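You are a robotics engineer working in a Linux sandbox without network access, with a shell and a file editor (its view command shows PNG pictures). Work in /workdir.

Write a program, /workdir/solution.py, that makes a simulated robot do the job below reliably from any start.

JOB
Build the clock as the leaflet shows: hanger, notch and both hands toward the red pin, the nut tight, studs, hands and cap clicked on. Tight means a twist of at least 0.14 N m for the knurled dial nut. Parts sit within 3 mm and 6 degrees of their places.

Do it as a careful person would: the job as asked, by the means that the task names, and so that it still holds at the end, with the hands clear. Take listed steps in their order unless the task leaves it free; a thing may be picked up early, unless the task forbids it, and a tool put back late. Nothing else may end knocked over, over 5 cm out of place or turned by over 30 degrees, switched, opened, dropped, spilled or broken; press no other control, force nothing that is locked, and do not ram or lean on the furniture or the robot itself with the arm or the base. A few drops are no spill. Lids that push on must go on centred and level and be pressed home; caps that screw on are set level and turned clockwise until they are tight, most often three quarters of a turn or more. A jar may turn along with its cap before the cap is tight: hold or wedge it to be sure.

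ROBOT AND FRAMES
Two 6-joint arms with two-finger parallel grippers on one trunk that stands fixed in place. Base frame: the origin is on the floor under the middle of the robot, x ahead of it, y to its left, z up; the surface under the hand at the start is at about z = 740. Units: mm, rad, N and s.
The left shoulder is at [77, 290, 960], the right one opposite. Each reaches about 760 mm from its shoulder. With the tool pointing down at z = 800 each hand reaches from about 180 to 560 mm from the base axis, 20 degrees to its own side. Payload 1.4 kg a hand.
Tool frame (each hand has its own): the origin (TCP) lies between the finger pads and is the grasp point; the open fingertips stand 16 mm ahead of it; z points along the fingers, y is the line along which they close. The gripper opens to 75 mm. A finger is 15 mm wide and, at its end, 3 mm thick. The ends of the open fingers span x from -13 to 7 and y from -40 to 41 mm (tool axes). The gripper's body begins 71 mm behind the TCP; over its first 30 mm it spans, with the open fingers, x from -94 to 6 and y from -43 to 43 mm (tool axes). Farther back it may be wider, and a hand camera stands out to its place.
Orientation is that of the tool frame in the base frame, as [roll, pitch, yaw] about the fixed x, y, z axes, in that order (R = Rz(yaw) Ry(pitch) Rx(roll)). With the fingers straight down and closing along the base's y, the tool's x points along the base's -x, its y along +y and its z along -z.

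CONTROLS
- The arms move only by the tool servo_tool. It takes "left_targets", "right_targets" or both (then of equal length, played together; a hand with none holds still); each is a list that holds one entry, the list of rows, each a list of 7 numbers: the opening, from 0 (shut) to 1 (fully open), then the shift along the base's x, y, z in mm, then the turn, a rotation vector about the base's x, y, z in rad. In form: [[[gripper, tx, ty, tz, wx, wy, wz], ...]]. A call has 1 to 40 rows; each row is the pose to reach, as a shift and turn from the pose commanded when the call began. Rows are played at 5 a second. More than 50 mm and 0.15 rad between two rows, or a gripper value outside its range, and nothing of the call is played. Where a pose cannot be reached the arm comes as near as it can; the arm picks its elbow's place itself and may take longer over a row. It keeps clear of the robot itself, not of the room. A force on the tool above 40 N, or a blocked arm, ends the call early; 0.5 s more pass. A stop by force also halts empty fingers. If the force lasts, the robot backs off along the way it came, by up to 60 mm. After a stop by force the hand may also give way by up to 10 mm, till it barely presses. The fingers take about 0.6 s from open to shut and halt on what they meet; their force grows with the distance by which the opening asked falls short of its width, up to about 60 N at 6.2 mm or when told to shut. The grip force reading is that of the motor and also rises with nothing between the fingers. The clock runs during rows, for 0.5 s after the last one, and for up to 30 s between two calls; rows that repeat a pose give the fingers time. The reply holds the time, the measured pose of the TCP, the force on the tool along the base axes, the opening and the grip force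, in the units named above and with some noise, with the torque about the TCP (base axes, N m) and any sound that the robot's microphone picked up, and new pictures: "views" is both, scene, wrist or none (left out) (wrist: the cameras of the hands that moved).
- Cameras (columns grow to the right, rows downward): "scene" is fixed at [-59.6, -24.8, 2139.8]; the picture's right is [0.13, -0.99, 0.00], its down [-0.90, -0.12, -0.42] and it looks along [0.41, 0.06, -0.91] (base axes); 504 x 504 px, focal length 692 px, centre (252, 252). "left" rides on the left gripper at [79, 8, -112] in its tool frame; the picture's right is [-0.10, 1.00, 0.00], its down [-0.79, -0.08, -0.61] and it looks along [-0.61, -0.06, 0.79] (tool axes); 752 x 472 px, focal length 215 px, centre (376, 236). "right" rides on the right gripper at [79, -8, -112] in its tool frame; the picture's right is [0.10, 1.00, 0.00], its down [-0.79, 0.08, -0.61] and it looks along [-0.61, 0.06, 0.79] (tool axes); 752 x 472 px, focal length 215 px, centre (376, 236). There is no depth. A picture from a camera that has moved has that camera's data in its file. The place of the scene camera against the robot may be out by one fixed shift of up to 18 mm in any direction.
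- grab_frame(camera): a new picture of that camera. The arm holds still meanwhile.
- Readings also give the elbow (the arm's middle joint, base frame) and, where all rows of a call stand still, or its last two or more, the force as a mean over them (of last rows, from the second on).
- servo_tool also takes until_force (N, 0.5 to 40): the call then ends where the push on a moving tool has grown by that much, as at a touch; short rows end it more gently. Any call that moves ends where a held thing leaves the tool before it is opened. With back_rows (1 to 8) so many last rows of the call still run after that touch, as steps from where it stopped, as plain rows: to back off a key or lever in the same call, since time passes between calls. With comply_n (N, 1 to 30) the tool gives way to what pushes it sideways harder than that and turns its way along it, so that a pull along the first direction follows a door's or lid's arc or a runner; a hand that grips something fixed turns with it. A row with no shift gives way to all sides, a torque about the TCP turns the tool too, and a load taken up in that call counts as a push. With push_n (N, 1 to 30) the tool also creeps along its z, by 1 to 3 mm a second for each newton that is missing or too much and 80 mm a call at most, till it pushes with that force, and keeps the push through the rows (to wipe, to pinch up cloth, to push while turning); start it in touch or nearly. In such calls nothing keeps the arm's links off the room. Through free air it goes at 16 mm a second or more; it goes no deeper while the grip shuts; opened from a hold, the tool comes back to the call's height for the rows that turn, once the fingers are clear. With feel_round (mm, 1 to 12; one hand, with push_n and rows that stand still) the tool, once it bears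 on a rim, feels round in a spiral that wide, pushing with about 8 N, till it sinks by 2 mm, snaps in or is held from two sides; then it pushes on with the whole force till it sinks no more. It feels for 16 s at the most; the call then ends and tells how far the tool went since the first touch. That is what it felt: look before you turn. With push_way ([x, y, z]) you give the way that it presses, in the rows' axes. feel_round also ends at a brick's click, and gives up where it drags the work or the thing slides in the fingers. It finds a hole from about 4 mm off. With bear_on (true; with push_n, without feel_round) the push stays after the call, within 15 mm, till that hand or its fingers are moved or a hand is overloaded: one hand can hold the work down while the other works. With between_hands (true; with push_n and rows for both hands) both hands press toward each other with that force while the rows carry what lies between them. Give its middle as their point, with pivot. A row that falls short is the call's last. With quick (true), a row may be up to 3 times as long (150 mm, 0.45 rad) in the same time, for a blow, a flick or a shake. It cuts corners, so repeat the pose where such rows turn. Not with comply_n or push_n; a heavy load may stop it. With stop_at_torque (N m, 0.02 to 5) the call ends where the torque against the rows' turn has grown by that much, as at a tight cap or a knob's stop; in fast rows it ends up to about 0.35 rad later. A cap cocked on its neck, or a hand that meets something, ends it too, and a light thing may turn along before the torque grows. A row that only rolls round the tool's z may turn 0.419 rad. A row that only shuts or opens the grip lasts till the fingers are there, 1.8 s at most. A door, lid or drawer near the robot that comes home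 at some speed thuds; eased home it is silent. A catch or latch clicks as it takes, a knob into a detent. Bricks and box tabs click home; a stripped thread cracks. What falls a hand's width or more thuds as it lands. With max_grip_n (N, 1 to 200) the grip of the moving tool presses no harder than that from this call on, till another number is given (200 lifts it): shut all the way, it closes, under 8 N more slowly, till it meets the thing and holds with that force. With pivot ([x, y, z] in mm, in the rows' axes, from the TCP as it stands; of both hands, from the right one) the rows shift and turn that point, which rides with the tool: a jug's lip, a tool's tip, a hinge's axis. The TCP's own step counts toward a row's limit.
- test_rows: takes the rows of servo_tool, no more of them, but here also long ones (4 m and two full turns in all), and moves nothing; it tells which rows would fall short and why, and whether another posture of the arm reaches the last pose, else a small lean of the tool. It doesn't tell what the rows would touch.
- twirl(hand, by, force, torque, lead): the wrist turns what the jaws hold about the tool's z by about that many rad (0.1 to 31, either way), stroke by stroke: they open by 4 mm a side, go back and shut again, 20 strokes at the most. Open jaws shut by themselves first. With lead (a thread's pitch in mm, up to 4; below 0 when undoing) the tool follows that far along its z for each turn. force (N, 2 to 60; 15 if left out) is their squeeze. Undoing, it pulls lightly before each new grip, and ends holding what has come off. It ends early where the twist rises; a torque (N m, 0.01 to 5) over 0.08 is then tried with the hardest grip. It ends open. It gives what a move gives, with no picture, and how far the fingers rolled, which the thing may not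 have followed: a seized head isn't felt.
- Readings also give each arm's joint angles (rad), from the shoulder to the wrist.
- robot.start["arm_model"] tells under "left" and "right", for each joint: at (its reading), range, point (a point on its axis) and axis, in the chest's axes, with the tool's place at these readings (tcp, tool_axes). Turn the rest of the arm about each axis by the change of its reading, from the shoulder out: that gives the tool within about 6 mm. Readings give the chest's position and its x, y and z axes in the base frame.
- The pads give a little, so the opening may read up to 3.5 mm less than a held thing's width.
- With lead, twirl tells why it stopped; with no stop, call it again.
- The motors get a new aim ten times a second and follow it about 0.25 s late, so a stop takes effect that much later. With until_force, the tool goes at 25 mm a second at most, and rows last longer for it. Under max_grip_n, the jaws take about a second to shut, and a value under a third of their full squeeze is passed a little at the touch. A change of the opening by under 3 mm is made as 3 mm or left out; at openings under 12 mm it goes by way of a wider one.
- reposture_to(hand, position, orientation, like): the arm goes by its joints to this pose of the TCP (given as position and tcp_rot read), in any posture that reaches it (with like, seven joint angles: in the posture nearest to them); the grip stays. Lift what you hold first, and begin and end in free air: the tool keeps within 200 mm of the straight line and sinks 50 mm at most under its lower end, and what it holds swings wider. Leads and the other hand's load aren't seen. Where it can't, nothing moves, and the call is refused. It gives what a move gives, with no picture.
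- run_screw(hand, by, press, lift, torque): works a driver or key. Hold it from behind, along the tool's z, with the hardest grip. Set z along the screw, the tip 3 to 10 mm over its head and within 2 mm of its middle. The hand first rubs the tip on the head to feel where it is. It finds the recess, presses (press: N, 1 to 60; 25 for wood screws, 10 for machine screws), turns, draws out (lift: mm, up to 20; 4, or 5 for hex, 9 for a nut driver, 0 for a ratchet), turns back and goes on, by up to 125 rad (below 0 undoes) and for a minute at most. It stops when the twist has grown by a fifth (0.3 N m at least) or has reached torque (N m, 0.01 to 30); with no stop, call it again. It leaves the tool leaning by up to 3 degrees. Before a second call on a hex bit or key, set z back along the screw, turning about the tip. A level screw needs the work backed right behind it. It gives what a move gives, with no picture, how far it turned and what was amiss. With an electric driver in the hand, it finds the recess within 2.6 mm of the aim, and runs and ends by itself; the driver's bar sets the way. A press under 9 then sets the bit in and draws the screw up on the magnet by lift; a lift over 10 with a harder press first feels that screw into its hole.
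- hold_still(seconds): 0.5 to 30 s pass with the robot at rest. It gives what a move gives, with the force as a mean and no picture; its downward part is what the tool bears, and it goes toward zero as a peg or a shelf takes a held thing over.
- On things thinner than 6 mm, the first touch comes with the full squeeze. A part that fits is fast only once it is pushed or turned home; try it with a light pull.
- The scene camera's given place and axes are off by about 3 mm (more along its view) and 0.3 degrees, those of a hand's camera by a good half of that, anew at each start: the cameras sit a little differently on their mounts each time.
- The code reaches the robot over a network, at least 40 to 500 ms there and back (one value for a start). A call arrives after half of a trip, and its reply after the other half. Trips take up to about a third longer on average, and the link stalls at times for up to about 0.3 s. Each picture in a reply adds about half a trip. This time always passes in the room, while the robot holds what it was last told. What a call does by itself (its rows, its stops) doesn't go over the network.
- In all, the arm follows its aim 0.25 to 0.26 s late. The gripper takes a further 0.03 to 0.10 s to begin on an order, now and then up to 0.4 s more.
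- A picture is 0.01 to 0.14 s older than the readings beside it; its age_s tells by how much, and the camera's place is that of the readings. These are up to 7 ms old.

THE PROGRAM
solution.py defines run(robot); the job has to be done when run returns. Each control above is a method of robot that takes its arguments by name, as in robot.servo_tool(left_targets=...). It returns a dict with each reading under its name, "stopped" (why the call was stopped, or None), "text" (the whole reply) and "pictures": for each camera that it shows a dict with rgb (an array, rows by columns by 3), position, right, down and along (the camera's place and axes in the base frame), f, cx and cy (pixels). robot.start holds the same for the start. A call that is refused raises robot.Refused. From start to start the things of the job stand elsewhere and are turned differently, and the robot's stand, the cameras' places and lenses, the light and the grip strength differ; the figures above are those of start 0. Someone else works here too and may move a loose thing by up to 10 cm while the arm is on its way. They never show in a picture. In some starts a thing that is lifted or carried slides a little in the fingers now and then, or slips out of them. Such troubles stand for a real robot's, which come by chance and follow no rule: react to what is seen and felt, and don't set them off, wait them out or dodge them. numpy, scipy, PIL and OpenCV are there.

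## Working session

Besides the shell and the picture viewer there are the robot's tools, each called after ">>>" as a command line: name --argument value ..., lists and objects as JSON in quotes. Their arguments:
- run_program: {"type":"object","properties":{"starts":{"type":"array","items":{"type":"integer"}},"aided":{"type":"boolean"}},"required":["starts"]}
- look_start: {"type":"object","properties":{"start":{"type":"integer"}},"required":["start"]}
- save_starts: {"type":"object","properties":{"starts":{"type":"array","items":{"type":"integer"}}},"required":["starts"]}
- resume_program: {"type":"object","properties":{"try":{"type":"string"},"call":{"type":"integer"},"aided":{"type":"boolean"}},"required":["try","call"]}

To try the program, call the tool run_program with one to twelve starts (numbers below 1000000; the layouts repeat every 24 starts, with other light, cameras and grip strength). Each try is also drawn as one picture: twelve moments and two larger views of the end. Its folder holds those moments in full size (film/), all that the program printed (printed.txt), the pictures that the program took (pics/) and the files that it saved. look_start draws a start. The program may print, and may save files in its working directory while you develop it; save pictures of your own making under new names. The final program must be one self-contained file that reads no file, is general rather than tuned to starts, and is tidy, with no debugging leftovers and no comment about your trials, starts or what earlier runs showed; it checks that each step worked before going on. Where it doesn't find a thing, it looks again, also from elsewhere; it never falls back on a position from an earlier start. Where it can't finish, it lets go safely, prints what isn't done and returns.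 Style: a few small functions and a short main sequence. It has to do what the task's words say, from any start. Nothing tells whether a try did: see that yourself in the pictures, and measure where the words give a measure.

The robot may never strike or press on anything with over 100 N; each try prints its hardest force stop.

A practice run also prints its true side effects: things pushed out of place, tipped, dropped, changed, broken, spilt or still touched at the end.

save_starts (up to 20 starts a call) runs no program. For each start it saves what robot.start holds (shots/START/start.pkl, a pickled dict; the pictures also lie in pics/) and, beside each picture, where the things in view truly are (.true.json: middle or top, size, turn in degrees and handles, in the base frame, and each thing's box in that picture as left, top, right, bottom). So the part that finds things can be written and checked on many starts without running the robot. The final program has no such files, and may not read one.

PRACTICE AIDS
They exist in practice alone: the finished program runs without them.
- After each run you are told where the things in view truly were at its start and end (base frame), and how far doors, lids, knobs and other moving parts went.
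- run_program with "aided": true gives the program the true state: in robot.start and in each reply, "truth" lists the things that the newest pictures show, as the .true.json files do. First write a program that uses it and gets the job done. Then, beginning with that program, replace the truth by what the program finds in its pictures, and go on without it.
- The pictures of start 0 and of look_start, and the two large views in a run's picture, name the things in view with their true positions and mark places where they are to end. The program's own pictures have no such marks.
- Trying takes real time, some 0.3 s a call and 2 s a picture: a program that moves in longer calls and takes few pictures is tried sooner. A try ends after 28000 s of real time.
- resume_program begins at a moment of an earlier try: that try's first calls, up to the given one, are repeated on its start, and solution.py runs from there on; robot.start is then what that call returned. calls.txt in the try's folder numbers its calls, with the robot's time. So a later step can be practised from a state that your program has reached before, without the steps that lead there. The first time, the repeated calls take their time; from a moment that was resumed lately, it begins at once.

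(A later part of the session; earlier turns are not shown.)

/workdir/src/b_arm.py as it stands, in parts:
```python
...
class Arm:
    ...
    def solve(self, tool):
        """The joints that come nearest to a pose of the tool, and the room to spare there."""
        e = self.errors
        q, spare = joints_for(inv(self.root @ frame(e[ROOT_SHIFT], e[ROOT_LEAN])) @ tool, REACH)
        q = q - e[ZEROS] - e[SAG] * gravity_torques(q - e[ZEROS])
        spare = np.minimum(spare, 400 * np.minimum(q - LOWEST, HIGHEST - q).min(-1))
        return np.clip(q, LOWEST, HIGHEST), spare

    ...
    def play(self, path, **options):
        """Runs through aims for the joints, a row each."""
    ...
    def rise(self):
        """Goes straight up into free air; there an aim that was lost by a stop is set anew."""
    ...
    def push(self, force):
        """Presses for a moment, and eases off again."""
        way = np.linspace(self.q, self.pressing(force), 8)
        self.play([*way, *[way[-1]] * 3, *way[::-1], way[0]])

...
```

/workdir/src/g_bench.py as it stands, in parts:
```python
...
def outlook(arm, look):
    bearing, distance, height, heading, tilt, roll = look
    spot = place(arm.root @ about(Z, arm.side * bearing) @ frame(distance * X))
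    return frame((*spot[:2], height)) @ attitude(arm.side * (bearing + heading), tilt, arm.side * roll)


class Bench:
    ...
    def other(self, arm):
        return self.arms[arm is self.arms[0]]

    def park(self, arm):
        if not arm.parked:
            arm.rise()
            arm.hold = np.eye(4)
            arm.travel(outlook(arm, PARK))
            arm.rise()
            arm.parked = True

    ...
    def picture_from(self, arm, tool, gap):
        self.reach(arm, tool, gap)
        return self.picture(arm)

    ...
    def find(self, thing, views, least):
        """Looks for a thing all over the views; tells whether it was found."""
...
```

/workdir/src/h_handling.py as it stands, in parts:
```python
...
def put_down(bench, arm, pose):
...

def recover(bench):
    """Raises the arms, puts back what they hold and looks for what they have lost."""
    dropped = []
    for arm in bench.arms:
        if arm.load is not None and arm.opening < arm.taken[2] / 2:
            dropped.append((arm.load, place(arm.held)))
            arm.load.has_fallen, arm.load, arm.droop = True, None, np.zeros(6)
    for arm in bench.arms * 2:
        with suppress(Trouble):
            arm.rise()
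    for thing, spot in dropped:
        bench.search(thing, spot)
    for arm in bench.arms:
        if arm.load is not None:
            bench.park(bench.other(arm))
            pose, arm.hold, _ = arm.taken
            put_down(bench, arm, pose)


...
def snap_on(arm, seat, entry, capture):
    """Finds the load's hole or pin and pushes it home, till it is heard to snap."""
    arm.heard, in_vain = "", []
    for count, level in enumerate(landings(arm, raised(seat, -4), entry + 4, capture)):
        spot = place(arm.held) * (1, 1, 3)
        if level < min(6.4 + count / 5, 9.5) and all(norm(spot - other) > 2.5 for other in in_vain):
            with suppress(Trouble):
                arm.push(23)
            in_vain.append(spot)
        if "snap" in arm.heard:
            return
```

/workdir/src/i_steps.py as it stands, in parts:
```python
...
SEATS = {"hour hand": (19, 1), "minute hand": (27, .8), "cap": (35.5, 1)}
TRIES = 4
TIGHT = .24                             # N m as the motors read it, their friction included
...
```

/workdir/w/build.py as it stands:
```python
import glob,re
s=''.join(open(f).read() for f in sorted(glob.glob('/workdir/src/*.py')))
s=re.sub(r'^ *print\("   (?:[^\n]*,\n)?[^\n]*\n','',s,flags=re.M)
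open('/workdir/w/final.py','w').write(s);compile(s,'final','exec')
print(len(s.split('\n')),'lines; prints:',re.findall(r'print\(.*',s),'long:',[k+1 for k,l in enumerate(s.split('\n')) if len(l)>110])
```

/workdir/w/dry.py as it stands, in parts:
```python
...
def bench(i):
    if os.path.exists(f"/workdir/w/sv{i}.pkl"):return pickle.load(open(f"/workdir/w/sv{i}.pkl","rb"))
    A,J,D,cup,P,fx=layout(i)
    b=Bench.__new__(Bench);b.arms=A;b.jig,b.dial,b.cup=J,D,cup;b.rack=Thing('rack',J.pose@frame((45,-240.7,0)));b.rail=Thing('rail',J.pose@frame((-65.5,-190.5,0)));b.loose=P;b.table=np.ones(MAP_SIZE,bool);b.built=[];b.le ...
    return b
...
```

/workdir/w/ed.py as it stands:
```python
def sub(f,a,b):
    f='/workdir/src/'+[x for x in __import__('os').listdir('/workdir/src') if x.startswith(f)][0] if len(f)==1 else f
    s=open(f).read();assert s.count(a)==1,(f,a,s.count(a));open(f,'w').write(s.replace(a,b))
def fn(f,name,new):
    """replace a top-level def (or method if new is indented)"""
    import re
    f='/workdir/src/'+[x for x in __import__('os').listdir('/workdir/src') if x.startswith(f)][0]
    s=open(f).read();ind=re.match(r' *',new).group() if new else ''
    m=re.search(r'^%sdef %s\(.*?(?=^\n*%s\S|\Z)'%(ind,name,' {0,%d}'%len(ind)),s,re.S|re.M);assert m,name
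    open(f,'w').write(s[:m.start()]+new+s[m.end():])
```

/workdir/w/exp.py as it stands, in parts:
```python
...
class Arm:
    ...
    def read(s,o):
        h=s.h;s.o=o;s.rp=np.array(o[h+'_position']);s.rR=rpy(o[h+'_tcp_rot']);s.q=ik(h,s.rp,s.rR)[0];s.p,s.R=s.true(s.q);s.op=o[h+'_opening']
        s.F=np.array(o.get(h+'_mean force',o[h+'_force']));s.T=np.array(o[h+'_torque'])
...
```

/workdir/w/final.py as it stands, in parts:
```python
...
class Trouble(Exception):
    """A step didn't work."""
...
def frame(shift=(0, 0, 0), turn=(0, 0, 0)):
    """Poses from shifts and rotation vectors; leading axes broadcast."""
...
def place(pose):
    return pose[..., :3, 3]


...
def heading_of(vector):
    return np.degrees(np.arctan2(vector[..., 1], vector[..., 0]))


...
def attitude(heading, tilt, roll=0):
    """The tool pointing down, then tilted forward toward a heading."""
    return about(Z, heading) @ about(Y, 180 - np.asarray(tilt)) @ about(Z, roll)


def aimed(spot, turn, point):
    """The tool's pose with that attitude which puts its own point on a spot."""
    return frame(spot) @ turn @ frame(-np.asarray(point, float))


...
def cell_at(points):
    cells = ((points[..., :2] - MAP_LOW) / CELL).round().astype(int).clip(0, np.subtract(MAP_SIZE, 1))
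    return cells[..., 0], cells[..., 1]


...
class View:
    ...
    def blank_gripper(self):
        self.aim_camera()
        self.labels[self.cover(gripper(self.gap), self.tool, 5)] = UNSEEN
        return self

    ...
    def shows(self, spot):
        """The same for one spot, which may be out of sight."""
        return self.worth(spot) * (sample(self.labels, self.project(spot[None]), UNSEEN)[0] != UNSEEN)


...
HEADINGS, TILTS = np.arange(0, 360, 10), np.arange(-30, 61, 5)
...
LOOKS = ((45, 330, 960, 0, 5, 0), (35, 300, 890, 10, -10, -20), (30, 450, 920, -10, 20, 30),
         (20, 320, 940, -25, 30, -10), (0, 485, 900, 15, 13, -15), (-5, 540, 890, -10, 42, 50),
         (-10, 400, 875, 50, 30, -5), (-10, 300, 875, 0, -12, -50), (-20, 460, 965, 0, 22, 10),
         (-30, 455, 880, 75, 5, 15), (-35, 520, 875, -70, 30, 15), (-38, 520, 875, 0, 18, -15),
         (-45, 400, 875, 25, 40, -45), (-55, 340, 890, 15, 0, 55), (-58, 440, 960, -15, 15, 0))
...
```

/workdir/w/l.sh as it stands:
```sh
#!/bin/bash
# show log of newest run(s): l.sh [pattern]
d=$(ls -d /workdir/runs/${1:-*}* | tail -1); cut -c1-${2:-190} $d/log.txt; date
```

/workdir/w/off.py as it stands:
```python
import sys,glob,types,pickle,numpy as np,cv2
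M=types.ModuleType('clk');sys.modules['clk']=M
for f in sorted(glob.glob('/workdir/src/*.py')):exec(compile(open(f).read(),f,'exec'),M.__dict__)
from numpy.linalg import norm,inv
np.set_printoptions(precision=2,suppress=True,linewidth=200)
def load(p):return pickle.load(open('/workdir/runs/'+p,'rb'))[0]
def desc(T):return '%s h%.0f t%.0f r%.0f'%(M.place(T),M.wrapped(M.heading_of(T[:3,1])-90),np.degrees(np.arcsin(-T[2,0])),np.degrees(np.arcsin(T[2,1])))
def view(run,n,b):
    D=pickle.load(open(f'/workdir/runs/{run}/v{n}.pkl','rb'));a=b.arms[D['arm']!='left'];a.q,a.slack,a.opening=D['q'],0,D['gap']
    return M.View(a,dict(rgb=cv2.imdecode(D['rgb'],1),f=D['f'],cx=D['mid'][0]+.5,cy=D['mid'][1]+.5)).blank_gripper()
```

View /workdir/runs/073_start37/film.png

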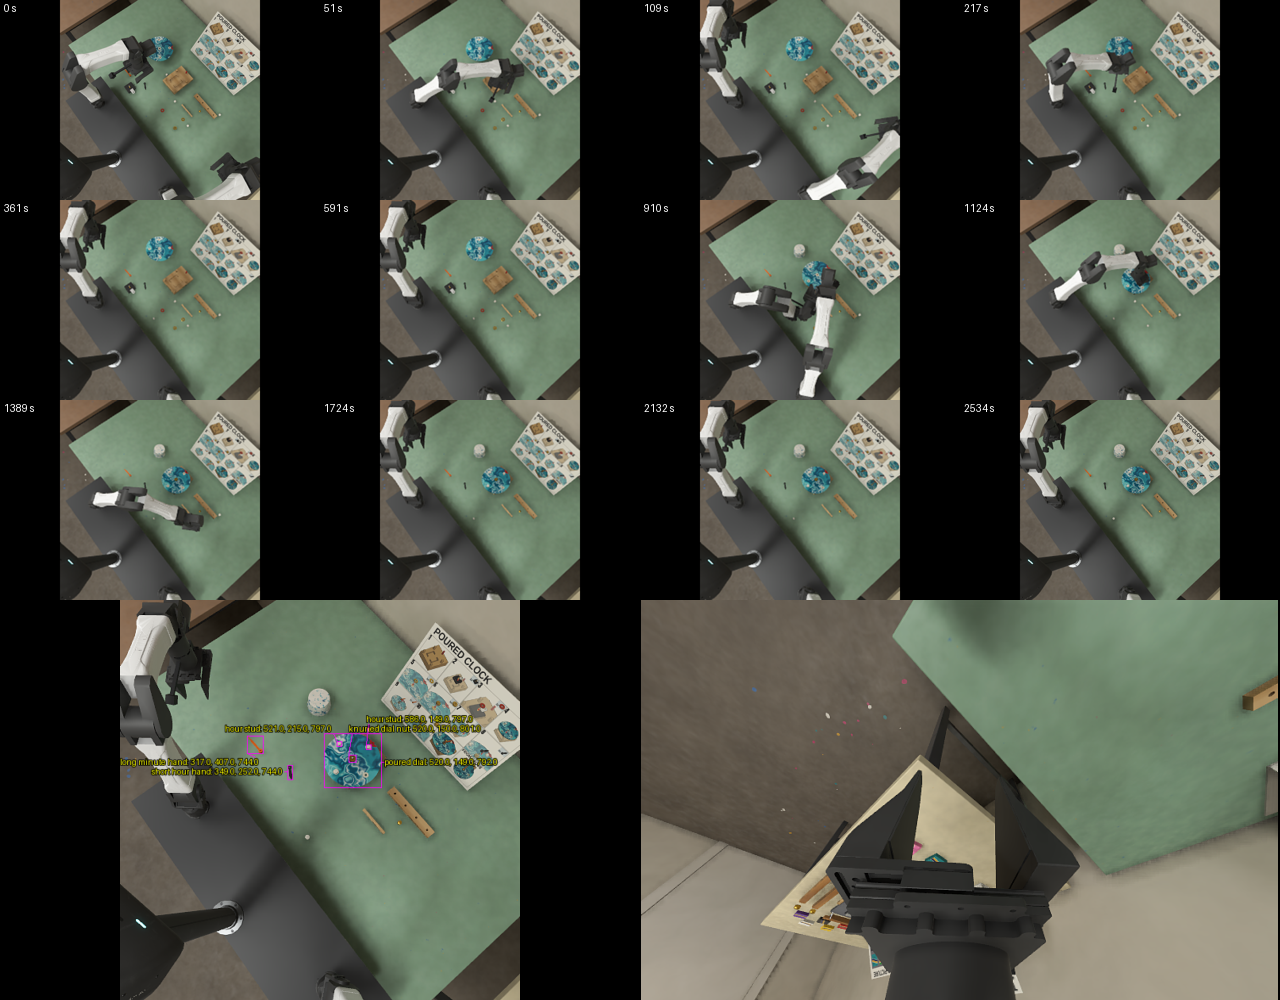

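```bash
cd /workdir; w/l.sh 073_start37 130 | grep -v "stroke 0\.\|press\|can_follow" | tail -n +151 | head -70; ls runs/073_start37/v1[0-9][0-9].pkl runs/073_start37/v9*.pkl runs/073_start37/pics | head -80 | tr '\n' ' '
```

```text
499     sink l [-0.3 -2.2  8.8] F [1.5, -0.8, 2.7]
501     sink l [0.7 1.7 4.6] F [1.5, -0.4, 2.5]
   !! 502 None snap 
502     push l 23 moved [ 0.4 -0.3 -1.2] snap
503   built [587.1 150.4 790. ]
===== 10 stud 3 call 503 time 1514.00 real 1088
505 pick right stud [ 596.7 -188.8  740. ] lean 0 [ 590.4 -188.8  766.1] h0 t40 r0
508   still True [ 597.9 -187.8  740. ] yaw 0.00 TRUE [597.0, -189.0, 747.0] yaw 20.0 tilt 0
511     sink r [ 1.2 -2.2 -0.4] F [-0.7, -0.4, 0.4]
512   picked, opening 11.90 tool off [ 1.  -2.  -0.7]
512 line_up right [450.  148.  815.4] h30 t40 r-0 spare 41
515   hold change [ 0.  -0.2  0.8] -0.0 deg seat change [ 0.4 -1.  -0.6] held [453.5 150.  807.7] TRUE [452.0, 150.0, 815.0] yaw 5
518     sink l [ 0.7 -1.5 13.1] F [-1.0, -0.1, 2.7]
521     sink r [0.3 0.3 5. ] F [-0.3, -0.3, 2.9]
   !! 522 None snap 
522     push r 23 moved [0.4 0.  0. ] snap
523   built [454.7 150.5 790. ]
===== 11 stud 4 call 523 time 1568.30 real 1128
525 search stud [576.4 386.  740. ]
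## the stud can't be found
600 search stud [576.4 386.  740. ]
## the stud can't be found
674 search stud [576.4 386.  740. ]
## the stud can't be found
## END at step 11 of 15 calls 750 time 2533.60 real 1839
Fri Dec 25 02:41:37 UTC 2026
runs/073_start37/v101.pkl runs/073_start37/v106.pkl runs/073_start37/v109.pkl runs/073_start37/v113.pkl runs/073_start37/v117.pkl runs/073_start37/v119.pkl runs/073_start37/v122.pkl runs/073_start37/v126.pkl runs/073_start37/v133.pkl runs/073_start37/v137.pkl runs/073_start37/v187.pkl runs/073_start37/v194.pkl  runs/073_start37/pics: 000_left.json 000_left.png 000_right.json 000_right.png 000_scene.json 000_scene.png 006_left.json 006_left.png 009_left.json 009_left.png 011_left.json 011_left.png 014_left.json 014_left.png 017_left.json 017_left.png 020_left.json 020_left.png 023_left.json 023_left.png 026_left.json 026_left.png 030_left.json 030_left.png 033_left.json 033_left.png 036_left.json 036_left.png 039_left.json 039_left.png 043_left.json 043_left.png 047_left.json 047_left.png 049_left.json 049_left.png 053_right.json 053_right.png 056_right.json 056_right.png 058_right.json 058_right.png 061_right.json 061_right.png 064_right.json 064_right.png 066_right.json 066_right.png 069_right.json 069_right.png 072_right.json 072_right.png 076_right.json 076_right.png 079_right.json 079_right.png 081_right.json 081_right.png 085_right.json 085_right.png 089_right.json 089_right.png 092_right.json 092_right.png 095_right.json 095_right.png ls: cannot access 'runs/073_start37/v9*.pkl': No such file or directory
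```

```bash
cd /workdir; w/l.sh 073_start51 130 | grep -v "stroke 0\.\|press\|can_follow" | sed -n '/===== 8/,/===== 12/p' | cut -c1-120 | head -120
```

```text
===== 8 stud 1 call 275 time 850.10 real 637
277 pick left stud [472.8  13.5 740. ] lean 0 [469.3  15.5 767. ] h-30 t30 r0
279   still True [473.7  13.8 740. ] yaw 0.00 TRUE [478.0, 8.0, 747.0] yaw 132.0 tilt 0
281     sink l [-1.4 -0.6  0.3] F [-0.1, 1.0, 0.9]
282   picked, opening 11.90 tool off [-0.3 -1.4  0.4]
282 line_up left [561.  174.2 817.4] h-30 t30 r-0 spare 76
285   hold change [ 0.6 -0.5  1. ] 0.0 deg seat change [0.3 0.7 0.4] held [564.6 173.5 809.6] TRUE [570.0, 167.0, 817.0]
288     sink r [-0.8  2.7 13.7] F [-3.1, -2.5, 2.7]
290     sink l [1.9 0.9 8.2] F [-0.6, -0.2, 3.1]
293     sink l [ 1.5 -1.2  3.9] F [1.6, -0.3, 5.0]
   !! 294 None snap 
294     push l 23 moved [-0.3  0.1  0. ] snap
295   built [564.1 172.4 790. ]
===== 9 stud 2 call 295 time 903.50 real 685
297 pick left stud [394.5 -49.3 740. ] lean 0 [390.4 -44.5 766.1] h-50 t40 r0
300   still True [395.8 -51.5 740. ] yaw 0.00 TRUE [399.0, -54.0, 747.0] yaw 101.0 tilt 0
302     sink l [-1.7  0.2 -0.3] F [-0.1, 0.2, 0.1]
303   picked, opening 12.20 tool off [-1.7  0.2 -0.3]
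303 line_up left [624.3 110.3 815.8] h-30 t40 r-0 spare 40
306   hold change [0.5 0.1 0.8] 0.0 deg seat change [-0.6 -0.8 -0.5] held [629.9 107.7 808.6] TRUE [634.0, 102.0, 817.0]
309     sink r [ 1.2  5.3 13.7] F [-0.6, -0.4, 2.3]
312     sink l [ 1.8 -0.4  3.9] F [1.6, -0.1, 3.1]
   !! 313 None snap 
313     push l 23 moved [-0.2  0.2  0.8] snap
314   built [630.8 106.6 790. ]
===== 10 stud 3 call 314 time 959.20 real 727
316 pick right stud [ 639.4 -104.8  740. ] lean 0 [ 633.2 -105.8  766.1] h10 t40 r0
319   still True [ 638.1 -104.   740. ] yaw 0.00 TRUE [643.0, -111.0, 747.0] yaw -4.0 tilt 0
322     sink r [ 0.9  2.4 -0.7] F [-1.8, -0.9, -0.1]
323   picked, opening 12.20 tool off [ 1.1  2.6 -0.9]
323 line_up right [494.3 103.4 815.3] h30 t40 r0 spare 52
326   hold change [0.2 0.2 0.5] 0.0 deg seat change [-0.  -0.6 -0.2] held [494.8 107.4 808.3] TRUE [501.0, 103.0, 815.0]
329     sink l [-1.2 -1.7 13.3] F [0.9, 0.2, 4.3]
331     sink r [-1.3  3.2  9.2] F [0.8, 0.0, 2.4]
333     sink r [-0.8  1.4  4.8] F [-2.5, -2.5, 2.3]
   !! 334 None snap 
334     push r 23 moved [ 0.  -0.7 -0.8] snap
335   built [498.4 105.8 790. ]
===== 11 stud 4 call 335 time 1019.70 real 782
337 pick right stud [ 625.4 -237.6  746.9] lean 90 [ 627.2 -242.9  759.9] h-50 t30 r0
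340   still True [ 626.1 -236.5  746.9] yaw -65.31 TRUE [631.0, -250.0, 747.0] yaw 27.0 tilt 92
343     sink r [-0.4  1.4 -1.2] F [2.6, 0.7, 1.4]
344   picked, opening 12.60 tool off [-0.2  1.6 -0.3]
344 put_down right [370.    0.  746.9] lean 90 [373.9   1.7 759.6] h50 t30 r-0
349     sink r [-3.3  0.   2.7] F [-1.4, -0.6, 5.7]
351 search stud [370.    0.  746.9]
367   found [368.4  -0.9 746.9] lean 90 TRUE [378.0, 0.0, 747.0] yaw 137.0 tilt 92
367 pick right stud [368.4  -0.9 746.9] lean 90 [375.2   7.1 760.4] h50 t5 r0
369   still True [368.   -0.2 746.9] yaw 47.46 TRUE [378.0, 0.0, 747.0] yaw 137.0 tilt 92
373     sink r [1.  3.5 0.2] F [0.9, -0.6, 0.3]
374   picked, opening 12.20 tool off [0.9 3.4 0.1]
374 put_down right [406.7 -60.4 742.1] lean 50 [408.  -59.3 761.3] h40 t45 r-0
380     sink r [-2.4  2.   1.9] F [-2.0, -2.7, 4.2]
382 search stud [406.7 -60.4 742.1]
394   found [400.8 -62.6 742.1] lean 50 TRUE [410.0, -64.0, 746.0] yaw 134.0 tilt 48
394 pick right stud [400.8 -62.6 742.1] lean 50 [410.7 -54.9 764.6] h38 t5 r0
397   still True [402.3 -62.5 742.1] yaw 38.21 TRUE [410.0, -64.0, 746.0] yaw 134.0 tilt 48
400     sink r [-2.   4.1  0. ] F [-0.7, -0.2, 0.6]
401   picked, opening 11.90 tool off [-2.2  3.9 -0.8]
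401 line_up right [559.8  33.8 814.1] h51 t55 r-0 spare 95
404   hold change [0. 0. 0.] -0.0 deg seat change [-3.8 -0.4  0.7] held [562.2  40.1 807.7] TRUE [567.0, 32.0, 814.0] ya
407     sink l [ 0.2 -0.8 13.4] F [-0.6, -0.1, 3.8]
410     sink r [2.  4.4 8.9] F [-1.1, -0.8, 3.1]
412     sink r [0.7 3.1 8.7] F [-2.1, -0.1, 3.0]
414     sink r [0.7 2.1 8.9] F [-1.4, -1.7, 3.8]
416     sink r [1.3 1.4 8.9] F [-1.3, -1.7, 3.2]
418     sink r [0.9 0.5 8.8] F [-1.8, 0.2, 3.6]
420     sink r [4.5 1.5 6.7] F [0.5, 1.3, 1.9]
421     push r 23 moved [ 0.5 -0.3 -0.4] 
423     sink r [ 4.2 -1.1  8.9] F [-1.8, -0.6, 3.8]
425     sink r [ 2.  -1.3  8.7] F [-3.3, -2.3, 4.0]
427     sink r [-0.8 -0.2  8.9] F [-2.9, -0.6, 3.6]
428     sink r [ 3.5 -1.4  9.2] F [-7.9, -3.4, 4.3]
430     sink r [4.9 0.7 5.4] F [0.3, 0.0, 2.3]
431     push r 23 moved [0.3 0.2 0.7] 
433     sink r [3.9 1.7 5. ] F [0.1, -1.8, 3.6]
434     sink r [-0.9  2.2  9.4] F [1.2, 1.3, 0.5]
436     sink r [0.9 0.9 8.9] F [-1.9, -1.6, 3.3]
437     push r 23 moved [ 0.1 -0.8  1.4] 
439     sink r [1.9 0.4 9. ] F [-2.3, -0.3, 2.8]
441     sink r [2.9 2.  8.7] F [-0.8, -0.7, 2.4]
443     sink r [ 0.8 -1.6  9. ] F [-0.7, -0.7, 2.8]
444     push r 23 moved [0.5 0.2 0.9] 
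446     sink r [-0.5 -0.1  9.2] F [-0.6, -0.4, 3.3]
448     sink r [-2.   0.9  9.1] F [-3.6, -2.3, 2.6]
449     push r 23 moved [0.3 0.8 1.3] 
451     sink r [-1.9  4.2  8.7] F [-1.9, -0.1, 5.1]
452     push r 23 moved [0.3 0.3 1.7] 
454     sink r [1.7 4.  8.9] F [-1.4, -0.4, 3.4]
455     push r 23 moved [0.3 0.5 1.4] 
457     sink r [4.1 2.2 5. ] F [0.0, -0.2, 2.2]
458     sink r [2.3 0.9 9.2] F [-1.3, -1.1, 2.1]
460     sink r [-0.1  3.   9.1] F [-0.8, -0.2, 4.2]
## the stud doesn't find its seat
463 put_down right [399.5 -59.  742.1] lean 50 [410.  -50.8 763.8] h39 t5 r0
466     sink r [-3.2  1.1  3.5] F [-0.3, -0.6, 3.2]
468 search stud [399.5 -59.  742.1]
480   found [393.1 -59.8 742.1] lean 50 TRUE [402.0, -61.0, 746.0] yaw 131.0 tilt 48
480 pick right stud [393.1 -59.8 742.1] lean 50 [402.9 -51.9 764.6] h39 t5 r0
483   still True [394.5 -59.9 742.1] yaw 36.57 TRUE [402.0, -61.0, 746.0] yaw 131.0 tilt 48
487     sink r [ 0.2  1.3 -1. ] F [1.3, -0.3, 0.3]
488   picked, opening 12.20 tool off [-0.   1.1 -1.1]
488 line_up right [560.   33.9 813.9] h50 t55 r0 spare 95
491   hold change [0. 0. 0.] -0.0 deg seat change [-2.4 -1.9  0.8] held [562.   39.  807.1] TRUE [567.0, 32.0, 814.0] ya
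494     sink l [-0.5 -0.3 13.5] F [-0.5, -0.4, 4.8]
497     sink r [0.4 3.1 7.1] F [-1.9, -1.8, 3.3]
498     sink r [1.4 3.  6.9] F [-0.7, -0.3, 2.1]
501     sink r [2.4 3.1 3.2] F [-1.2, -0.5, 4.2]
   !! 502 None snap 
502     push r 23 moved [-0.3 -0.1 -0.5] snap
503   built [565.  40. 790.]
===== 12 the hour hand call 503 time 1608.70 real 1358
```

```bash
cd /workdir; cat > w/t1.py <<'E'
exec(open('/workdir/w/off.py').read())
b=load('073_start37/ck2.pkl')
st=[t for t in b.loose if t.pose is None][0]
spot=np.array([263,48,740.])
print('table',b.table[M.cell_at(spot)],M.CELLS[b.table].min(0),M.CELLS[b.table].max(0),'leaflet',b.leaflet[M.cell_at(spot)])
V=[]
for n in (101,106,109,113,117,119,122,126,133,137):
    D=pickle.load(open(f'runs/073_start37/v{n}.pkl','rb'))
    v=view('073_start37',n,b);V.append(v)
    print(n,'shows %.2f'%v.shows(spot),[(round(float(o),2),M.place(p).round()) for _,p,o in D['fits']][:3])
    print('   ',b.find(st,V,.35),None if st.pose is None else M.place(st.pose))
cv2.imwrite('w/a.png',np.uint8(b.table)[::-1,::-1]*255)
E
python3 w/t1.py
```

```text
table True [ 116. -530.] [898. 698.] leaflet False
101 shows 0.44 [(0.84, array([261.,  50., 740.])), (0.65, array([262.,  52., 749.])), (0.8, array([261.,  49., 754.]))]
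    True [261.17  49.19 754.  ]
106 shows 0.33 [(0.0, array([263., 346., 740.])), (0.89, array([ 397., -115.,  740.])), (0.77, array([ 597., -189.,  740.]))]
    True [261.45  50.16 740.  ]
109 shows 0.00 [(0.5, array([556., 347., 740.])), (0.44, array([540., 331., 749.])), (0.0, array([546., 343., 754.]))]
    True [261.45  50.16 740.  ]
113 shows 0.33 [(0.0, array([263., 346., 740.]))]
    True [261.48  50.13 740.  ]
117 shows 0.33 [(0.0, array([263., 346., 740.]))]
    True [261.5   50.11 740.  ]
119 shows 0.00 [(0.0, array([751., -36., 740.])), (0.0, array([751., -53., 740.])), (0.0, array([749., 202., 740.]))]
    True [261.5   50.11 740.  ]
122 shows 0.23 [(0.0, array([782., 282., 740.])), (0.0, array([751., -36., 740.])), (0.0, array([751., -53., 740.]))]
    True [261.51  50.17 740.  ]
126 shows 0.23 [(0.0, array([782., 282., 740.])), (0.0, array([751., -36., 740.])), (0.0, array([751., -53., 740.]))]
    True [261.51  50.23 740.  ]
133 shows 0.23 [(0.0, array([782., 282., 740.]))]
    True [261.51  50.23 740.  ]
137 shows 0.23 [(0.0, array([782., 282., 740.]))]
    True [261.51  50.23 740.  ]
```

```bash
cd /workdir; python3 - <<'E'
exec(open('w/ed.py').read())
fn('g','search','''    def looks_round(self, spot):
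        """Three views of a spot from different sides."""
        arm = min(self.arms, key=lambda arm: norm(place(arm.root) - spot))
        bearing = heading_of(spot - place(arm.root))
        for side, tilt in ((-45, 35), (0, 5), (45, 35)):
            tools = aimed(spot, attitude(bearing + side, TILTS[4:16]), (55, 0, 145))
            ease = np.minimum(arm.solve(tools)[1], 15) - abs(TILTS[4:16] - tilt) / 10
            with suppress(Trouble):
                yield self.picture_from(arm, tools[ease.argmax()], 60).blank_gripper()

    def search(self, thing, spot):
        """Looks for a thing from one place after another, beginning near a spot. How a stud lies
        shows only in several views."""
        tour = [(arm, outlook(arm, look)) for arm in self.arms for look in LOOKS]
        tour.sort(key=lambda stop: norm(place(stop[1] @ frame(60 * Z))[:2] - spot[:2]))
        thing.pose, views = None, []
        for count, (arm, tool) in enumerate(tour):
            least = max(.6 - .03 * count, .35)
            views.append(self.picture_from(arm, tool, 60).blank_gripper())
            if self.find(thing, views, least) and thing.name == "stud":
                views += self.looks_round(place(thing.pose))
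                self.find(thing, views, least)
            if thing.pose is not None:
                return
        raise Trouble(f"the {thing.name} can't be found")
''')
fn('h','recover','''def recover(bench):
    """Raises the arms, looks for what they have lost and puts back what they still hold."""
    for arm in bench.arms * 2:
        with suppress(Trouble):
            arm.rise()
    for arm in bench.arms:
        if arm.load is None:
            continue
        arm.play([arm.aim] * 3)
        if arm.opening < arm.taken[2] / 2:
            lost, arm.load, arm.droop = arm.load, None, np.zeros(6)
            lost.has_fallen = True
            bench.search(lost, place(arm.held))
        else:
            bench.park(bench.other(arm))
            pose, arm.hold, _ = arm.taken
            put_down(bench, arm, pose)
''')
sub('h','''    arm.heard, in_vain = "", []''','''    arm.heard, pushed = "", []''')
sub('h','''        if level < min(6.4 + count / 5, 9.5) and all(norm(spot - other) > 2.5 for other in in_vain):
            with suppress(Trouble):
                arm.push(23)
            in_vain.append(spot)
''','''        in_vain = sum(norm(spot - other) < 2.5 for other in pushed)
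        if level < min(6.4 + count / 5, 9.5) and in_vain < 1 + (level < 6.4):
            with suppress(Trouble):
                arm.push(23 + 4 * in_vain)
            pushed.append(spot)
''')
sub('i','TRIES = 4','TRIES = 6')
E
cat > w/t1.py <<'E'
exec(open('/workdir/w/off.py').read())
b=load('073_start37/ck2.pkl')
def pf(arm,tool,gap):
    print('   ',arm.name,desc(tool),'spare %.0f'%arm.solve(tool)[1]);raise M.Trouble
b.picture_from=pf
for s in((230,110),(264,48),(370,0),(640,-285),(730,56),(300,-560),(200,300),(690,0)):
    print(s);list(b.looks_round(np.array([*s,740.])))
E
python3 w/t1.py; python3 w/build.py
```

```text
(230, 110)
    left [232.11 148.06 890.32] h-93 t35 r0 spare 156
    left [258.11  78.59 889.24] h-48 t5 r0 spare 160
    left [191.94 112.11 890.32] h-3 t35 r0 spare 158
(264, 48)
    left [267.99  85.91 890.32] h-96 t35 r0 spare 234
    left [290.52  15.24 889.24] h-51 t5 r0 spare 99
    left [226.09  51.99 890.32] h-6 t35 r0 spare 233
(370, 0)
    left [369.38  38.11 890.32] h-89 t35 r0 spare 147
    left [390.83 -20.16 892.35] h-44 t10 r0 spare 31
    left [331.89  -0.62 890.32] h1 t35 r0 spare 146
(640, -285)
    right [ 602.97 -249.83  886.43] h-44 t40 r0 spare 34
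    right [ 615.14 -285.64  893.07] h1 t30 r0 spare 25
    right [ 604.83 -322.03  886.43] h46 t40 r0 spare 34
(730, 56)
    left [703.12 113.68 881.42] h-65 t45 r0 spare -67
    left [670.2   77.78 881.42] h-20 t45 r0 spare 2
    left [672.32  29.12 881.42] h25 t45 r0 spare -68
(300, -560)
    right [ 301.52 -521.92  890.32] h-92 t35 r0 spare 211
    right [ 328.59 -590.97  889.24] h-47 t5 r0 spare 72
    right [ 261.92 -558.48  890.32] h-2 t35 r0 spare 212
(200, 300)
    left [173.05 326.95 890.32] h-45 t35 r0 spare 81
    left [242.15 300.   889.24] h0 t5 r0 spare 201
    left [173.05 273.05 890.32] h45 t35 r0 spare 84
(690, 0)
    left [668.72  59.98 881.42] h-70 t45 r0 spare -53
    left [632.54  27.36 881.42] h-25 t45 r0 spare 17
    left [630.02 -21.28 881.42] h20 t45 r0 spare -54
1666 lines; prints: ['print(things, margin=0):', 'print(others)', 'print(trouble)', 'print("Not done: " + ", ".join(name for name, _ in to_do) if to_do else "The clock is built.")'] long: []
```

>>> run_program --starts '[39,26]' --aided true

```text
start 39: the program ran to its end; ended at 1502 s after 623 calls; force stops 0; side effects: none; picture: runs/074_start39/film.png
truly, at the start (base frame, mm): clock movement middle [313.0, 246.0, 769.0], turned 69.0 degrees; poured dial middle [575.0, 285.0, 795.0], turned -125.0 degrees; rubber washer middle [474.0, -78.0, 741.0], turned 179.0 degrees; brass washer middle [378.0, -166.0, 741.0], turned 147.0 degrees; knurled dial nut middle [470.0, -239.0, 744.0], turned 98.0 degrees; hour stud middle [437.0, 70.0, 747.0], turned 11.0 degrees; hour stud middle [533.0, -55.0, 747.0], turned -18.0 degrees; hour stud middle [242.0, -227.0, 747.0], turned 85.0 degrees; hour stud middle [675.0, -51.0, 747.0], turned -125.0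 degrees; short hour hand middle [537.0, 185.0, 744.0], turned -63.0 degrees; long minute hand middle [382.0, 4.0, 744.0], turned 107.0 degrees; centre cap middle [397.0, -270.0, 745.0], turned -66.0 degrees
truly, at the end (base frame, mm): clock movement middle [530.0, 50.0, 799.0], turned -90.0 degrees; poured dial middle [520.0, 51.0, 792.0], turned -91.0 degrees; brass washer middle [520.0, 51.0, 796.0], turned 41.0 degrees; knurled dial nut middle [519.0, 50.0, 801.0], turned 85.0 degrees; hour stud middle [521.0, 117.0, 797.0], turned 0.0 degrees; hour stud middle [454.0, 52.0, 797.0], turned -68.0 degrees; hour stud middle [519.0, -15.0, 797.0], turned 15.0 degrees; short hour hand middle [539.0, 50.0, 812.0], turned -90.0 degrees; long minute hand middle [552.0, 49.0, 820.0], turned -92.0 degrees; centre cap middle [519.0, 50.0, 830.0], turned -39.0 degrees
END at step 15 of 15 calls 623 time 1502.1 real 1460

start 26: the program ran to its end; ended at 2972 s after 772 calls; force stops 0; side effects: none; picture: runs/074_start26/film.png
truly, at the start (base frame, mm): clock movement middle [382.0, 207.0, 769.0], turned -147.0 degrees; poured dial middle [575.0, 235.0, 795.0], turned -125.0 degrees; rubber washer middle [405.0, -72.0, 741.0], turned -155.0 degrees; brass washer middle [354.0, -180.0, 741.0], turned -173.0 degrees; knurled dial nut middle [743.0, -293.0, 744.0], turned -12.0 degrees; hour stud middle [492.0, -200.0, 747.0], turned -72.0 degrees; hour stud middle [392.0, -348.0, 747.0], turned -153.0 degrees; short hour hand middle [494.0, 274.0, 744.0], turned 88.0 degrees; long minute hand middle [645.0, 122.0, 744.0], turned 137.0 degrees
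truly, at the end (base frame, mm): clock movement middle [531.0, 0.0, 799.0], turned -91.0 degrees; poured dial middle [519.0, 0.0, 792.0], turned -90.0 degrees; brass washer middle [520.0, 0.0, 796.0], turned 29.0 degrees; knurled dial nut middle [520.0, 0.0, 801.0], turned -1.0 degrees; hour stud middle [520.0, 66.0, 797.0], turned -73.0 degrees; hour stud middle [453.0, 0.0, 797.0], turned -113.0 degrees; hour stud middle [585.0, -1.0, 797.0], turned -125.0 degrees; short hour hand middle [494.0, 274.0, 744.0], turned 88.0 degrees; long minute hand middle [645.0, 122.0, 744.0], turned 137.0 degrees; centre cap middle [537.0, -195.0, 745.0], turned 151.0 degrees
the stud can't be found
the stud can't be found
the stud can't be found
the stud can't be found
END at step 11 of 15 calls 772 time 2972.4 real 2532
```

```bash
cd /workdir; w/l.sh 074_start26 150 | grep -v "stroke 0\.\|press\|can_follow\|sink" | head -120
```

```text
===== 0 finding the parts call 0 time 0 real 0
    jig [518.8   1.9 740. ] yaw 0.2 lean 0
    dial [573.5 237.8 792. ] yaw -34.9 lean 0
    cup [573.4 237.8 740. ] yaw -34.9 lean 0
    rack [ 565.  -238.4  740. ] yaw 0.2 lean 0
    rail [ 454.5 -188.6  740. ] yaw 0.3 lean 0
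    movement [374.1 218.3 740. ] yaw -56.6 lean 0
    minute hand [666.3 148.7 740. ] yaw -132.4 lean 0
    hour hand [512.1 275.7 740. ] yaw 178.1 lean 0
    rubber washer [403.9 -70.  740. ] yaw 0.0 lean 0
    nut [ 743.4 -290.8  740. ] yaw 0.0 lean 0
    brass washer [ 353.9 -179.1  740. ] yaw 0.0 lean 0
    cap [ 536.5 -193.   740. ] yaw 0.0 lean 0
    stud [ 687.4 -253.2  740. ] yaw 0.0 lean 0
    stud [ 391.9 -347.4  740. ] yaw 0.0 lean 0
    stud [ 491.3 -198.1  740. ] yaw 0.0 lean 0
    stud [ 739.4 -242.   740. ] yaw 0.0 lean 0
    missing []
===== 1 making room call 74 time 172.80 real 139
===== 2 the movement call 74 time 172.80 real 144
74 pick left movement [374.1 218.3 740. ] lean 0 [372.4 222.1 777. ] h-67 t30 r0
77   still True [376.7 218.5 740. ] yaw -56.09 TRUE [382.0, 207.0, 769.0] yaw -147.0 tilt 0
81   picked, opening 6.30 tool off [-0.3 -0.9  0.1]
81 line_up left [515.5   2.5 807.2] h-10 t30 r0 spare 49
84   hold change [0.7 0.1 0.5] 0.3 deg seat change [ 1.1  1.5 -0.5] held [516.3   4.6 792.3] TRUE [527.0, 1.0, 822.0] yaw -90.0 tilt 1
##    movement [-0.1 -1.6  0.1]
##    built_in movement 0.49 [ 1.6 -0.4 -0.5] 0.36
93   built [518.8   1.9 770. ] TRUE [532.0, 0.0, 799.0] yaw -90.0 tilt 0
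===== 3 the rubber washer call 93 time 253.80 real 178
94 pick right rubber washer [403.9 -70.  740. ] lean 0 [400.4 -72.  757.3] h30 t30 r0
97   still True [406.9 -69.  740. ] yaw 0.00 TRUE [405.0, -72.0, 741.0] yaw -155.0 tilt 0
103     gap 0 21.20 [402.9 -71.8 758.3] h30 t30 r-0
103   picked, opening 21.20 tool off [-0.5 -0.7  1. ]
103 line_up right [514.7  -0.5 808.3] h30 t30 r-0 spare 56
106   hold change [1.4 0.7 0.3] 0.0 deg seat change [ 0.1  0.6 -0.8] held [519.1   1.3 841. ] TRUE [518.0, -3.0, 844.0] yaw -156.0 tilt 2
##    built_in rubber washer 0.67 [-1.1 -0.   0.9] -0.00
118   built [518.8   1.9 786. ] TRUE [519.0, 0.0, 787.0] yaw -156.0 tilt 0
===== 4 the dial call 118 time 316.60 real 216
##    dial 0.65 [575.9 237.  793.1]
128     gap 0 11.60 [516.2 188.4 811.1] h-51 t-0 r66
##    dial in hand 0.77 [-4.1  1.  -1.4] [-0.2  0.5  0.4] off [-5.4 -4.6 68.7] [-0.5  1.9  0.1]
##    dial in hand 0.75 [-0.3  0.6  0.1] [ 0.  -0.1  0.1] off [-1.7 -1.2 57. ] [-0.   0.   0.2]
##    dial on 0.74 [-2.5  0.3  1.9] [-0.1  0.3  0.5]
===== 5 the brass washer call 151 time 399.70 real 282
152 pick right brass washer [ 353.9 -179.1  740. ] lean 0 [ 350.1 -180.5  757.3] h20 t30 r0
155   still True [ 358.4 -178.4  740. ] yaw 0.00 TRUE [354.0, -180.0, 741.0] yaw -173.0 tilt 0
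160     gap 0 19.70 [ 352.9 -181.6  758.3] h20 t30 r0
160   picked, opening 19.70 tool off [-1.6 -1.8  1. ]
160 line_up right [514.1  -2.1 817.3] h40 t30 r0 spare 55
163   hold change [0.9 1.3 0.5] 0.0 deg seat change [-1.3 -1.7 -0.1] held [518.3   2.  842.4] TRUE [519.0, -1.0, 844.0] yaw -160.0 tilt 1
##    built_in brass washer 0.72 [1.2 0.3 0.6] -0.00
173   built [518.8   1.9 795. ] TRUE [520.0, -1.0, 796.0] yaw -160.0 tilt 0
===== 6 the nut call 173 time 455.80 real 338
174 pick right nut [ 743.4 -290.8  740. ] lean 0 [ 735.2 -290.8  756.8] h0 t50 r0
176   still True [ 742.1 -289.7  740. ] yaw 0.00 TRUE [743.0, -293.0, 744.0] yaw -12.0 tilt 0
181   picked, opening 19.40 tool off [ 3.  -2.8 -0.7]
181 line_up right [515.5  -2.1 816.6] h50 t51 r0 spare 130
184   hold change [ 0.5  0.8 -0.6] -0.0 deg seat change [-0.7 -1.8  0. ] held [515.7   1.4 840.1] TRUE [516.0, 0.0, 845.0] yaw 36.0 tilt 0
##    built_in nut 0.20 [ 0.4 -0.1 -0.1] -0.00
197 search nut [518.8   1.9 802.5]
284   built [518.8   1.9 802.5] TRUE [519.0, -1.0, 807.0] yaw 37.0 tilt 0
===== 7 tightening the nut call 284 time 835.90 real 632
##    stroke -0.03 False
   !! 356 stopped in row 20 (left hand): the torque grew by the amount asked; the commanded pose is now the measured one None 
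##    stroke -0.01 True
##    twist 0.11
##    twist 0.16
##    twist 0.25
##    twist 0.34
===== 8 stud 1 call 364 time 1208.70 real 1063
366 pick left stud [ 491.3 -198.1  740. ] lean 0 [ 486.  -191.8  764.8] h-50 t50 r0
368   still True [ 491.1 -196.8  740. ] yaw 0.00 TRUE [492.0, -200.0, 747.0] yaw -72.0 tilt 0
373   picked, opening 12.10 tool off [ 0.1 -4.1  0.6]
373 line_up left [515.4  72.  815.4] h-50 t51 r-0 spare 158
376   hold change [0.6 0.1 1. ] 0.0 deg seat change [1.  0.3 0.5] held [518.4  68.4 808.8] TRUE [519.0, 66.0, 815.0] yaw -73.0 tilt 3
   !! 383 None snap 
383     push l 23 moved [-0.4 -0.2 -0.6] snap
384   built [518.6  68.1 790. ]
===== 9 stud 2 call 384 time 1259.50 real 1108
386 pick right stud [ 739.4 -242.   740. ] lean 0 [ 730.8 -245.1  764.1] h20 t55 r0
389   still True [ 736.9 -240.9  740. ] yaw 0.00 TRUE [739.0, -244.0, 747.0] yaw -104.0 tilt 0
394 search stud [ 736.9 -240.9  740. ]
## the stud can't be found
480 pick right stud [ 687.4 -253.2  740. ] lean 0 [ 681.1 -253.2  766.1] h0 t40 r0
483   still True [ 687.1 -254.5  740. ] yaw 0.00 TRUE [687.0, -255.0, 747.0] yaw -155.0 tilt 0
487   picked, opening 12.10 tool off [ 3.   0.  -1.2]
487 line_up right [582.2   0.5 814.9] h30 t40 r-0 spare 41
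490   hold change [0.2 0.  0.3] -0.0 deg seat change [-0.2 -1.1 -0.5] held [584.3   2.7 808.6] TRUE [585.0, 1.0, 816.0] yaw -124.0 tilt 1
   !! 497 None snap 
497     push r 23 moved [-0.4 -0.6  0. ] snap
498   built [585.    2.1 790. ]
===== 10 stud 3 call 498 time 1732.70 real 1496
500 pick right stud [ 391.9 -347.4  740. ] lean 0 [ 385.8 -346.3  766.1] h-10 t40 r0
503   still True [ 397.7 -347.4  740. ] yaw 0.00 TRUE [392.0, -348.0, 747.0] yaw -153.0 tilt 0
506   picked, opening 12.10 tool off [-1.1 -1.  -0.7]
506 line_up right [446.5  -1.9 815.4] h30 t39 r0 spare 149
509   hold change [0.3 0.2 1.5] -0.0 deg seat change [0.3 0.8 0.2] held [450.4   0.2 808. ] TRUE [450.0, -2.0, 815.0] yaw -112.0 tilt 0
   !! 516 None snap 
516     push r 23 moved [-0.1 -0.3 -0.7] snap
517   built [452.6   1.7 790. ]
===== 11 stud 4 call 517 time 1792.60 real 1547
519 search stud [573.4 237.8 740. ]
## the stud can't be found
607 search stud [573.4 237.8 740. ]
## the stud can't be found
685 search stud [573.4 237.8 740. ]
## the stud can't be found
## END at step 11 of 15 calls 772 time 2972.40 real 2532
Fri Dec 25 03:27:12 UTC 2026
```

```bash
cd /workdir; w/l.sh 074_start39 150 | grep -v "stroke 0\.\|press\|can_follow\|still True\|line_up\|built\|picked" | cut -c1-130 | tail -n +18 | head -150
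```

```text
    missing []
===== 1 making room call 71 time 163.70 real 122
71 pick left stud [426.2  71.3 740. ] lean 0 [422.2  72.  762.5] h-10 t30 r0
76     sink l [-1.1 -0.6  0.2] F [0.2, -1.1, 0.9]
77 put_down left [350.  66. 740.] lean 0 [346.8  69.8 762.8] h-50 t30 r0
81     sink l [ 0.7 -2.5  3.8] F [-0.8, 0.1, 4.3]
83 search stud [350.  66. 740.]
94   found [348.6  65.4 740. ] lean 0 TRUE [359.0, 64.0, 747.0] yaw -29.0 tilt 0
===== 2 the movement call 94 time 262.90 real 168
94 pick left movement [313.  243.7 740. ] lean 0 [311.9 241.  777.3] h69 t25 r0
98     sink l [-0.1 -0.7  0.2] F [0.4, -0.5, 0.9]
102   hold change [ 0.4 -0.6  0.7] 0.2 deg seat change [ 0.7  0.3 -0.7] held [508.5  49.9 795.3] TRUE [529.0, 48.0, 824.0] yaw -90
##    movement [-0.7 -0.5  0.5]
===== 3 the rubber washer call 111 time 306.30 real 192
112 pick right rubber washer [463.3 -77.9 740. ] lean 0 [458.8 -80.5 756.9] h30 t35 r0
118     sink r [-1.8 -0.5  4.2] F [-2.4, -0.5, 5.2]
120     gap 0 20.40 [458.4 -81.5 757.4] h30 t34 r0
123   hold change [2.2 3.1 0.9] -0.0 deg seat change [-0.4 -0.3 -0.7] held [510.6  53.1 842.4] TRUE [520.0, 50.0, 845.0] yaw -153.
130     sink r [0.6 1.5 0.5] F [1.5, 1.1, 0.2]
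===== 4 the dial call 133 time 357.10 real 224
##    dial 0.71 [565.5 285.9 792.3]
143     gap 0 11.50 [509.3 234.3 812.4] h-47 t-0 r66
##    dial in hand 0.75 [-0.1  2.3 -1.7] [ 0.1  0.3 -0.2] off [-1.9  0.3 64.5] [-0.5  1.9 -0.5]
##    dial in hand 0.77 [ 0.1  0.  -0.1] [-0.1 -0.1 -0.1] off [-2.7 -2.9 57.7] [0.2 0.3 0.5]
159     sink r [-0.7  1.2  0.1] F [-1.2, -0.6, -0.2]
##    dial on 0.74 [-1.7  0.2  0.9] [-0.2  0.1  0.8]
===== 5 the brass washer call 162 time 428.60 real 278
163 pick left brass washer [ 366.8 -165.5  740. ] lean 0 [ 364.8 -162.   757.3] h-60 t30 r0
169     sink l [-0.4 -0.1  4.1] F [-1.3, 0.3, 2.2]
171     gap 0 19.60 [ 364.2 -159.6  756.3] h-60 t30 r-0
174   hold change [-0.4  1.3 -0.3] 0.0 deg seat change [-2.2 -1.8 -0.4] held [508.6  52.4 842.3] TRUE [520.0, 50.0, 843.0] yaw 143
176     sink l [ 0.1 -1.2 24.9] F [0.8, 0.4, 4.6]
179     sink l [ 1.1 -0.4 15.7] F [1.6, -0.2, 3.9]
182     sink l [0.4 0.6 6.8] F [1.5, 1.0, 2.2]
184     sink l [ 0.8 -1.9  7. ] F [1.1, 1.0, 5.9]
185     sink l [-1.   0.5 -0.1] F [-0.3, 0.8, -0.8]
===== 6 the nut call 188 time 507.40 real 355
189 pick right nut [ 458.9 -238.7  740. ] lean 0 [ 453.8 -239.6  758.6] h10 t35 r0
195     sink r [-1.6  1.1 -0.8] F [-0.3, -0.3, 1.7]
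199   hold change [-0.2  0.3  0.7] -0.0 deg seat change [-1.7 -2.3 -0.1] held [508.   50.1 839.9] TRUE [519.0, 50.0, 845.0] yaw 12
206     sink r [1.2 0.9 1.8] F [0.7, 0.9, 2.2]
===== 7 tightening the nut call 209 time 554.00 real 399
   !! 218 stopped in row 27 (left hand): the torque grew by the amount asked; the commanded pose is now the measured one None 
##    stroke -0.02 True
##    twist 0.03
##    twist -0.01
##    twist 0.02
##    twist 0.04
##    twist 0.05
##    twist 0.05
##    twist 0.07
##    twist 0.06
##    twist 0.02
##    twist 0.03
##    twist 0.05
##    twist 0.09
##    twist 0.04
##    twist 0.04
##    twist 0.02
##    twist 0.04
##    twist 0.02
##    twist 0.03
##    twist 0.07
##    twist 0.04
##    twist 0.05
##    twist 0.03
##    twist 0.02
##    twist 0.03
##    twist 0.06
##    twist 0.06
##    twist 0.05
##    twist 0.03
##    twist 0.03
##    twist 0.06
##    twist 0.02
##    twist 0.01
##    twist 0.04
##    twist 0.09
##    twist 0.02
##    twist 0.02
##    twist 0.06
##    twist 0.07
##    twist 0.07
##    twist 0.04
##    twist 0.04
##    twist 0.06
##    twist 0.03
##    twist 0.07
##    twist 0.06
##    twist 0.04
##    twist -0.01
##    twist 0.06
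##    twist 0.05
##    twist 0.05
##    twist 0.07
##    twist 0.05
##    twist 0.03
##    twist 0.05
##    twist 0.07
##    twist 0.04
##    twist 0.04
##    twist 0.05
##    twist 0.04
##    twist 0.07
##    twist 0.02
##    twist 0.04
##    twist 0.01
##    twist 0.05
##    twist 0.08
##    twist 0.00
##    twist 0.06
##    twist 0.06
##    twist 0.02
##    twist 0.04
##    twist 0.08
##    twist 0.09
##    twist 0.09
##    twist -0.01
##    twist 0.05
##    twist 0.03
##    twist 0.04
##    twist 0.04
##    twist 0.06
##    twist 0.05
##    twist 0.01
##    twist 0.02
##    twist 0.04
##    twist 0.03
##    twist 0.07
##    twist 0.04
##    twist 0.01
##    twist 0.01
##    twist 0.06
##    twist 0.04
##    twist 0.06
##    twist 0.06
##    twist 0.04
##    twist 0.04
##    twist 0.03
##    twist 0.05
##    twist 0.00
##    twist 0.09
##    twist 0.06
##    twist 0.01
##    twist 0.04
##    twist 0.05
##    twist 0.04
##    twist 0.03
##    twist -0.02
##    twist 0.05
```

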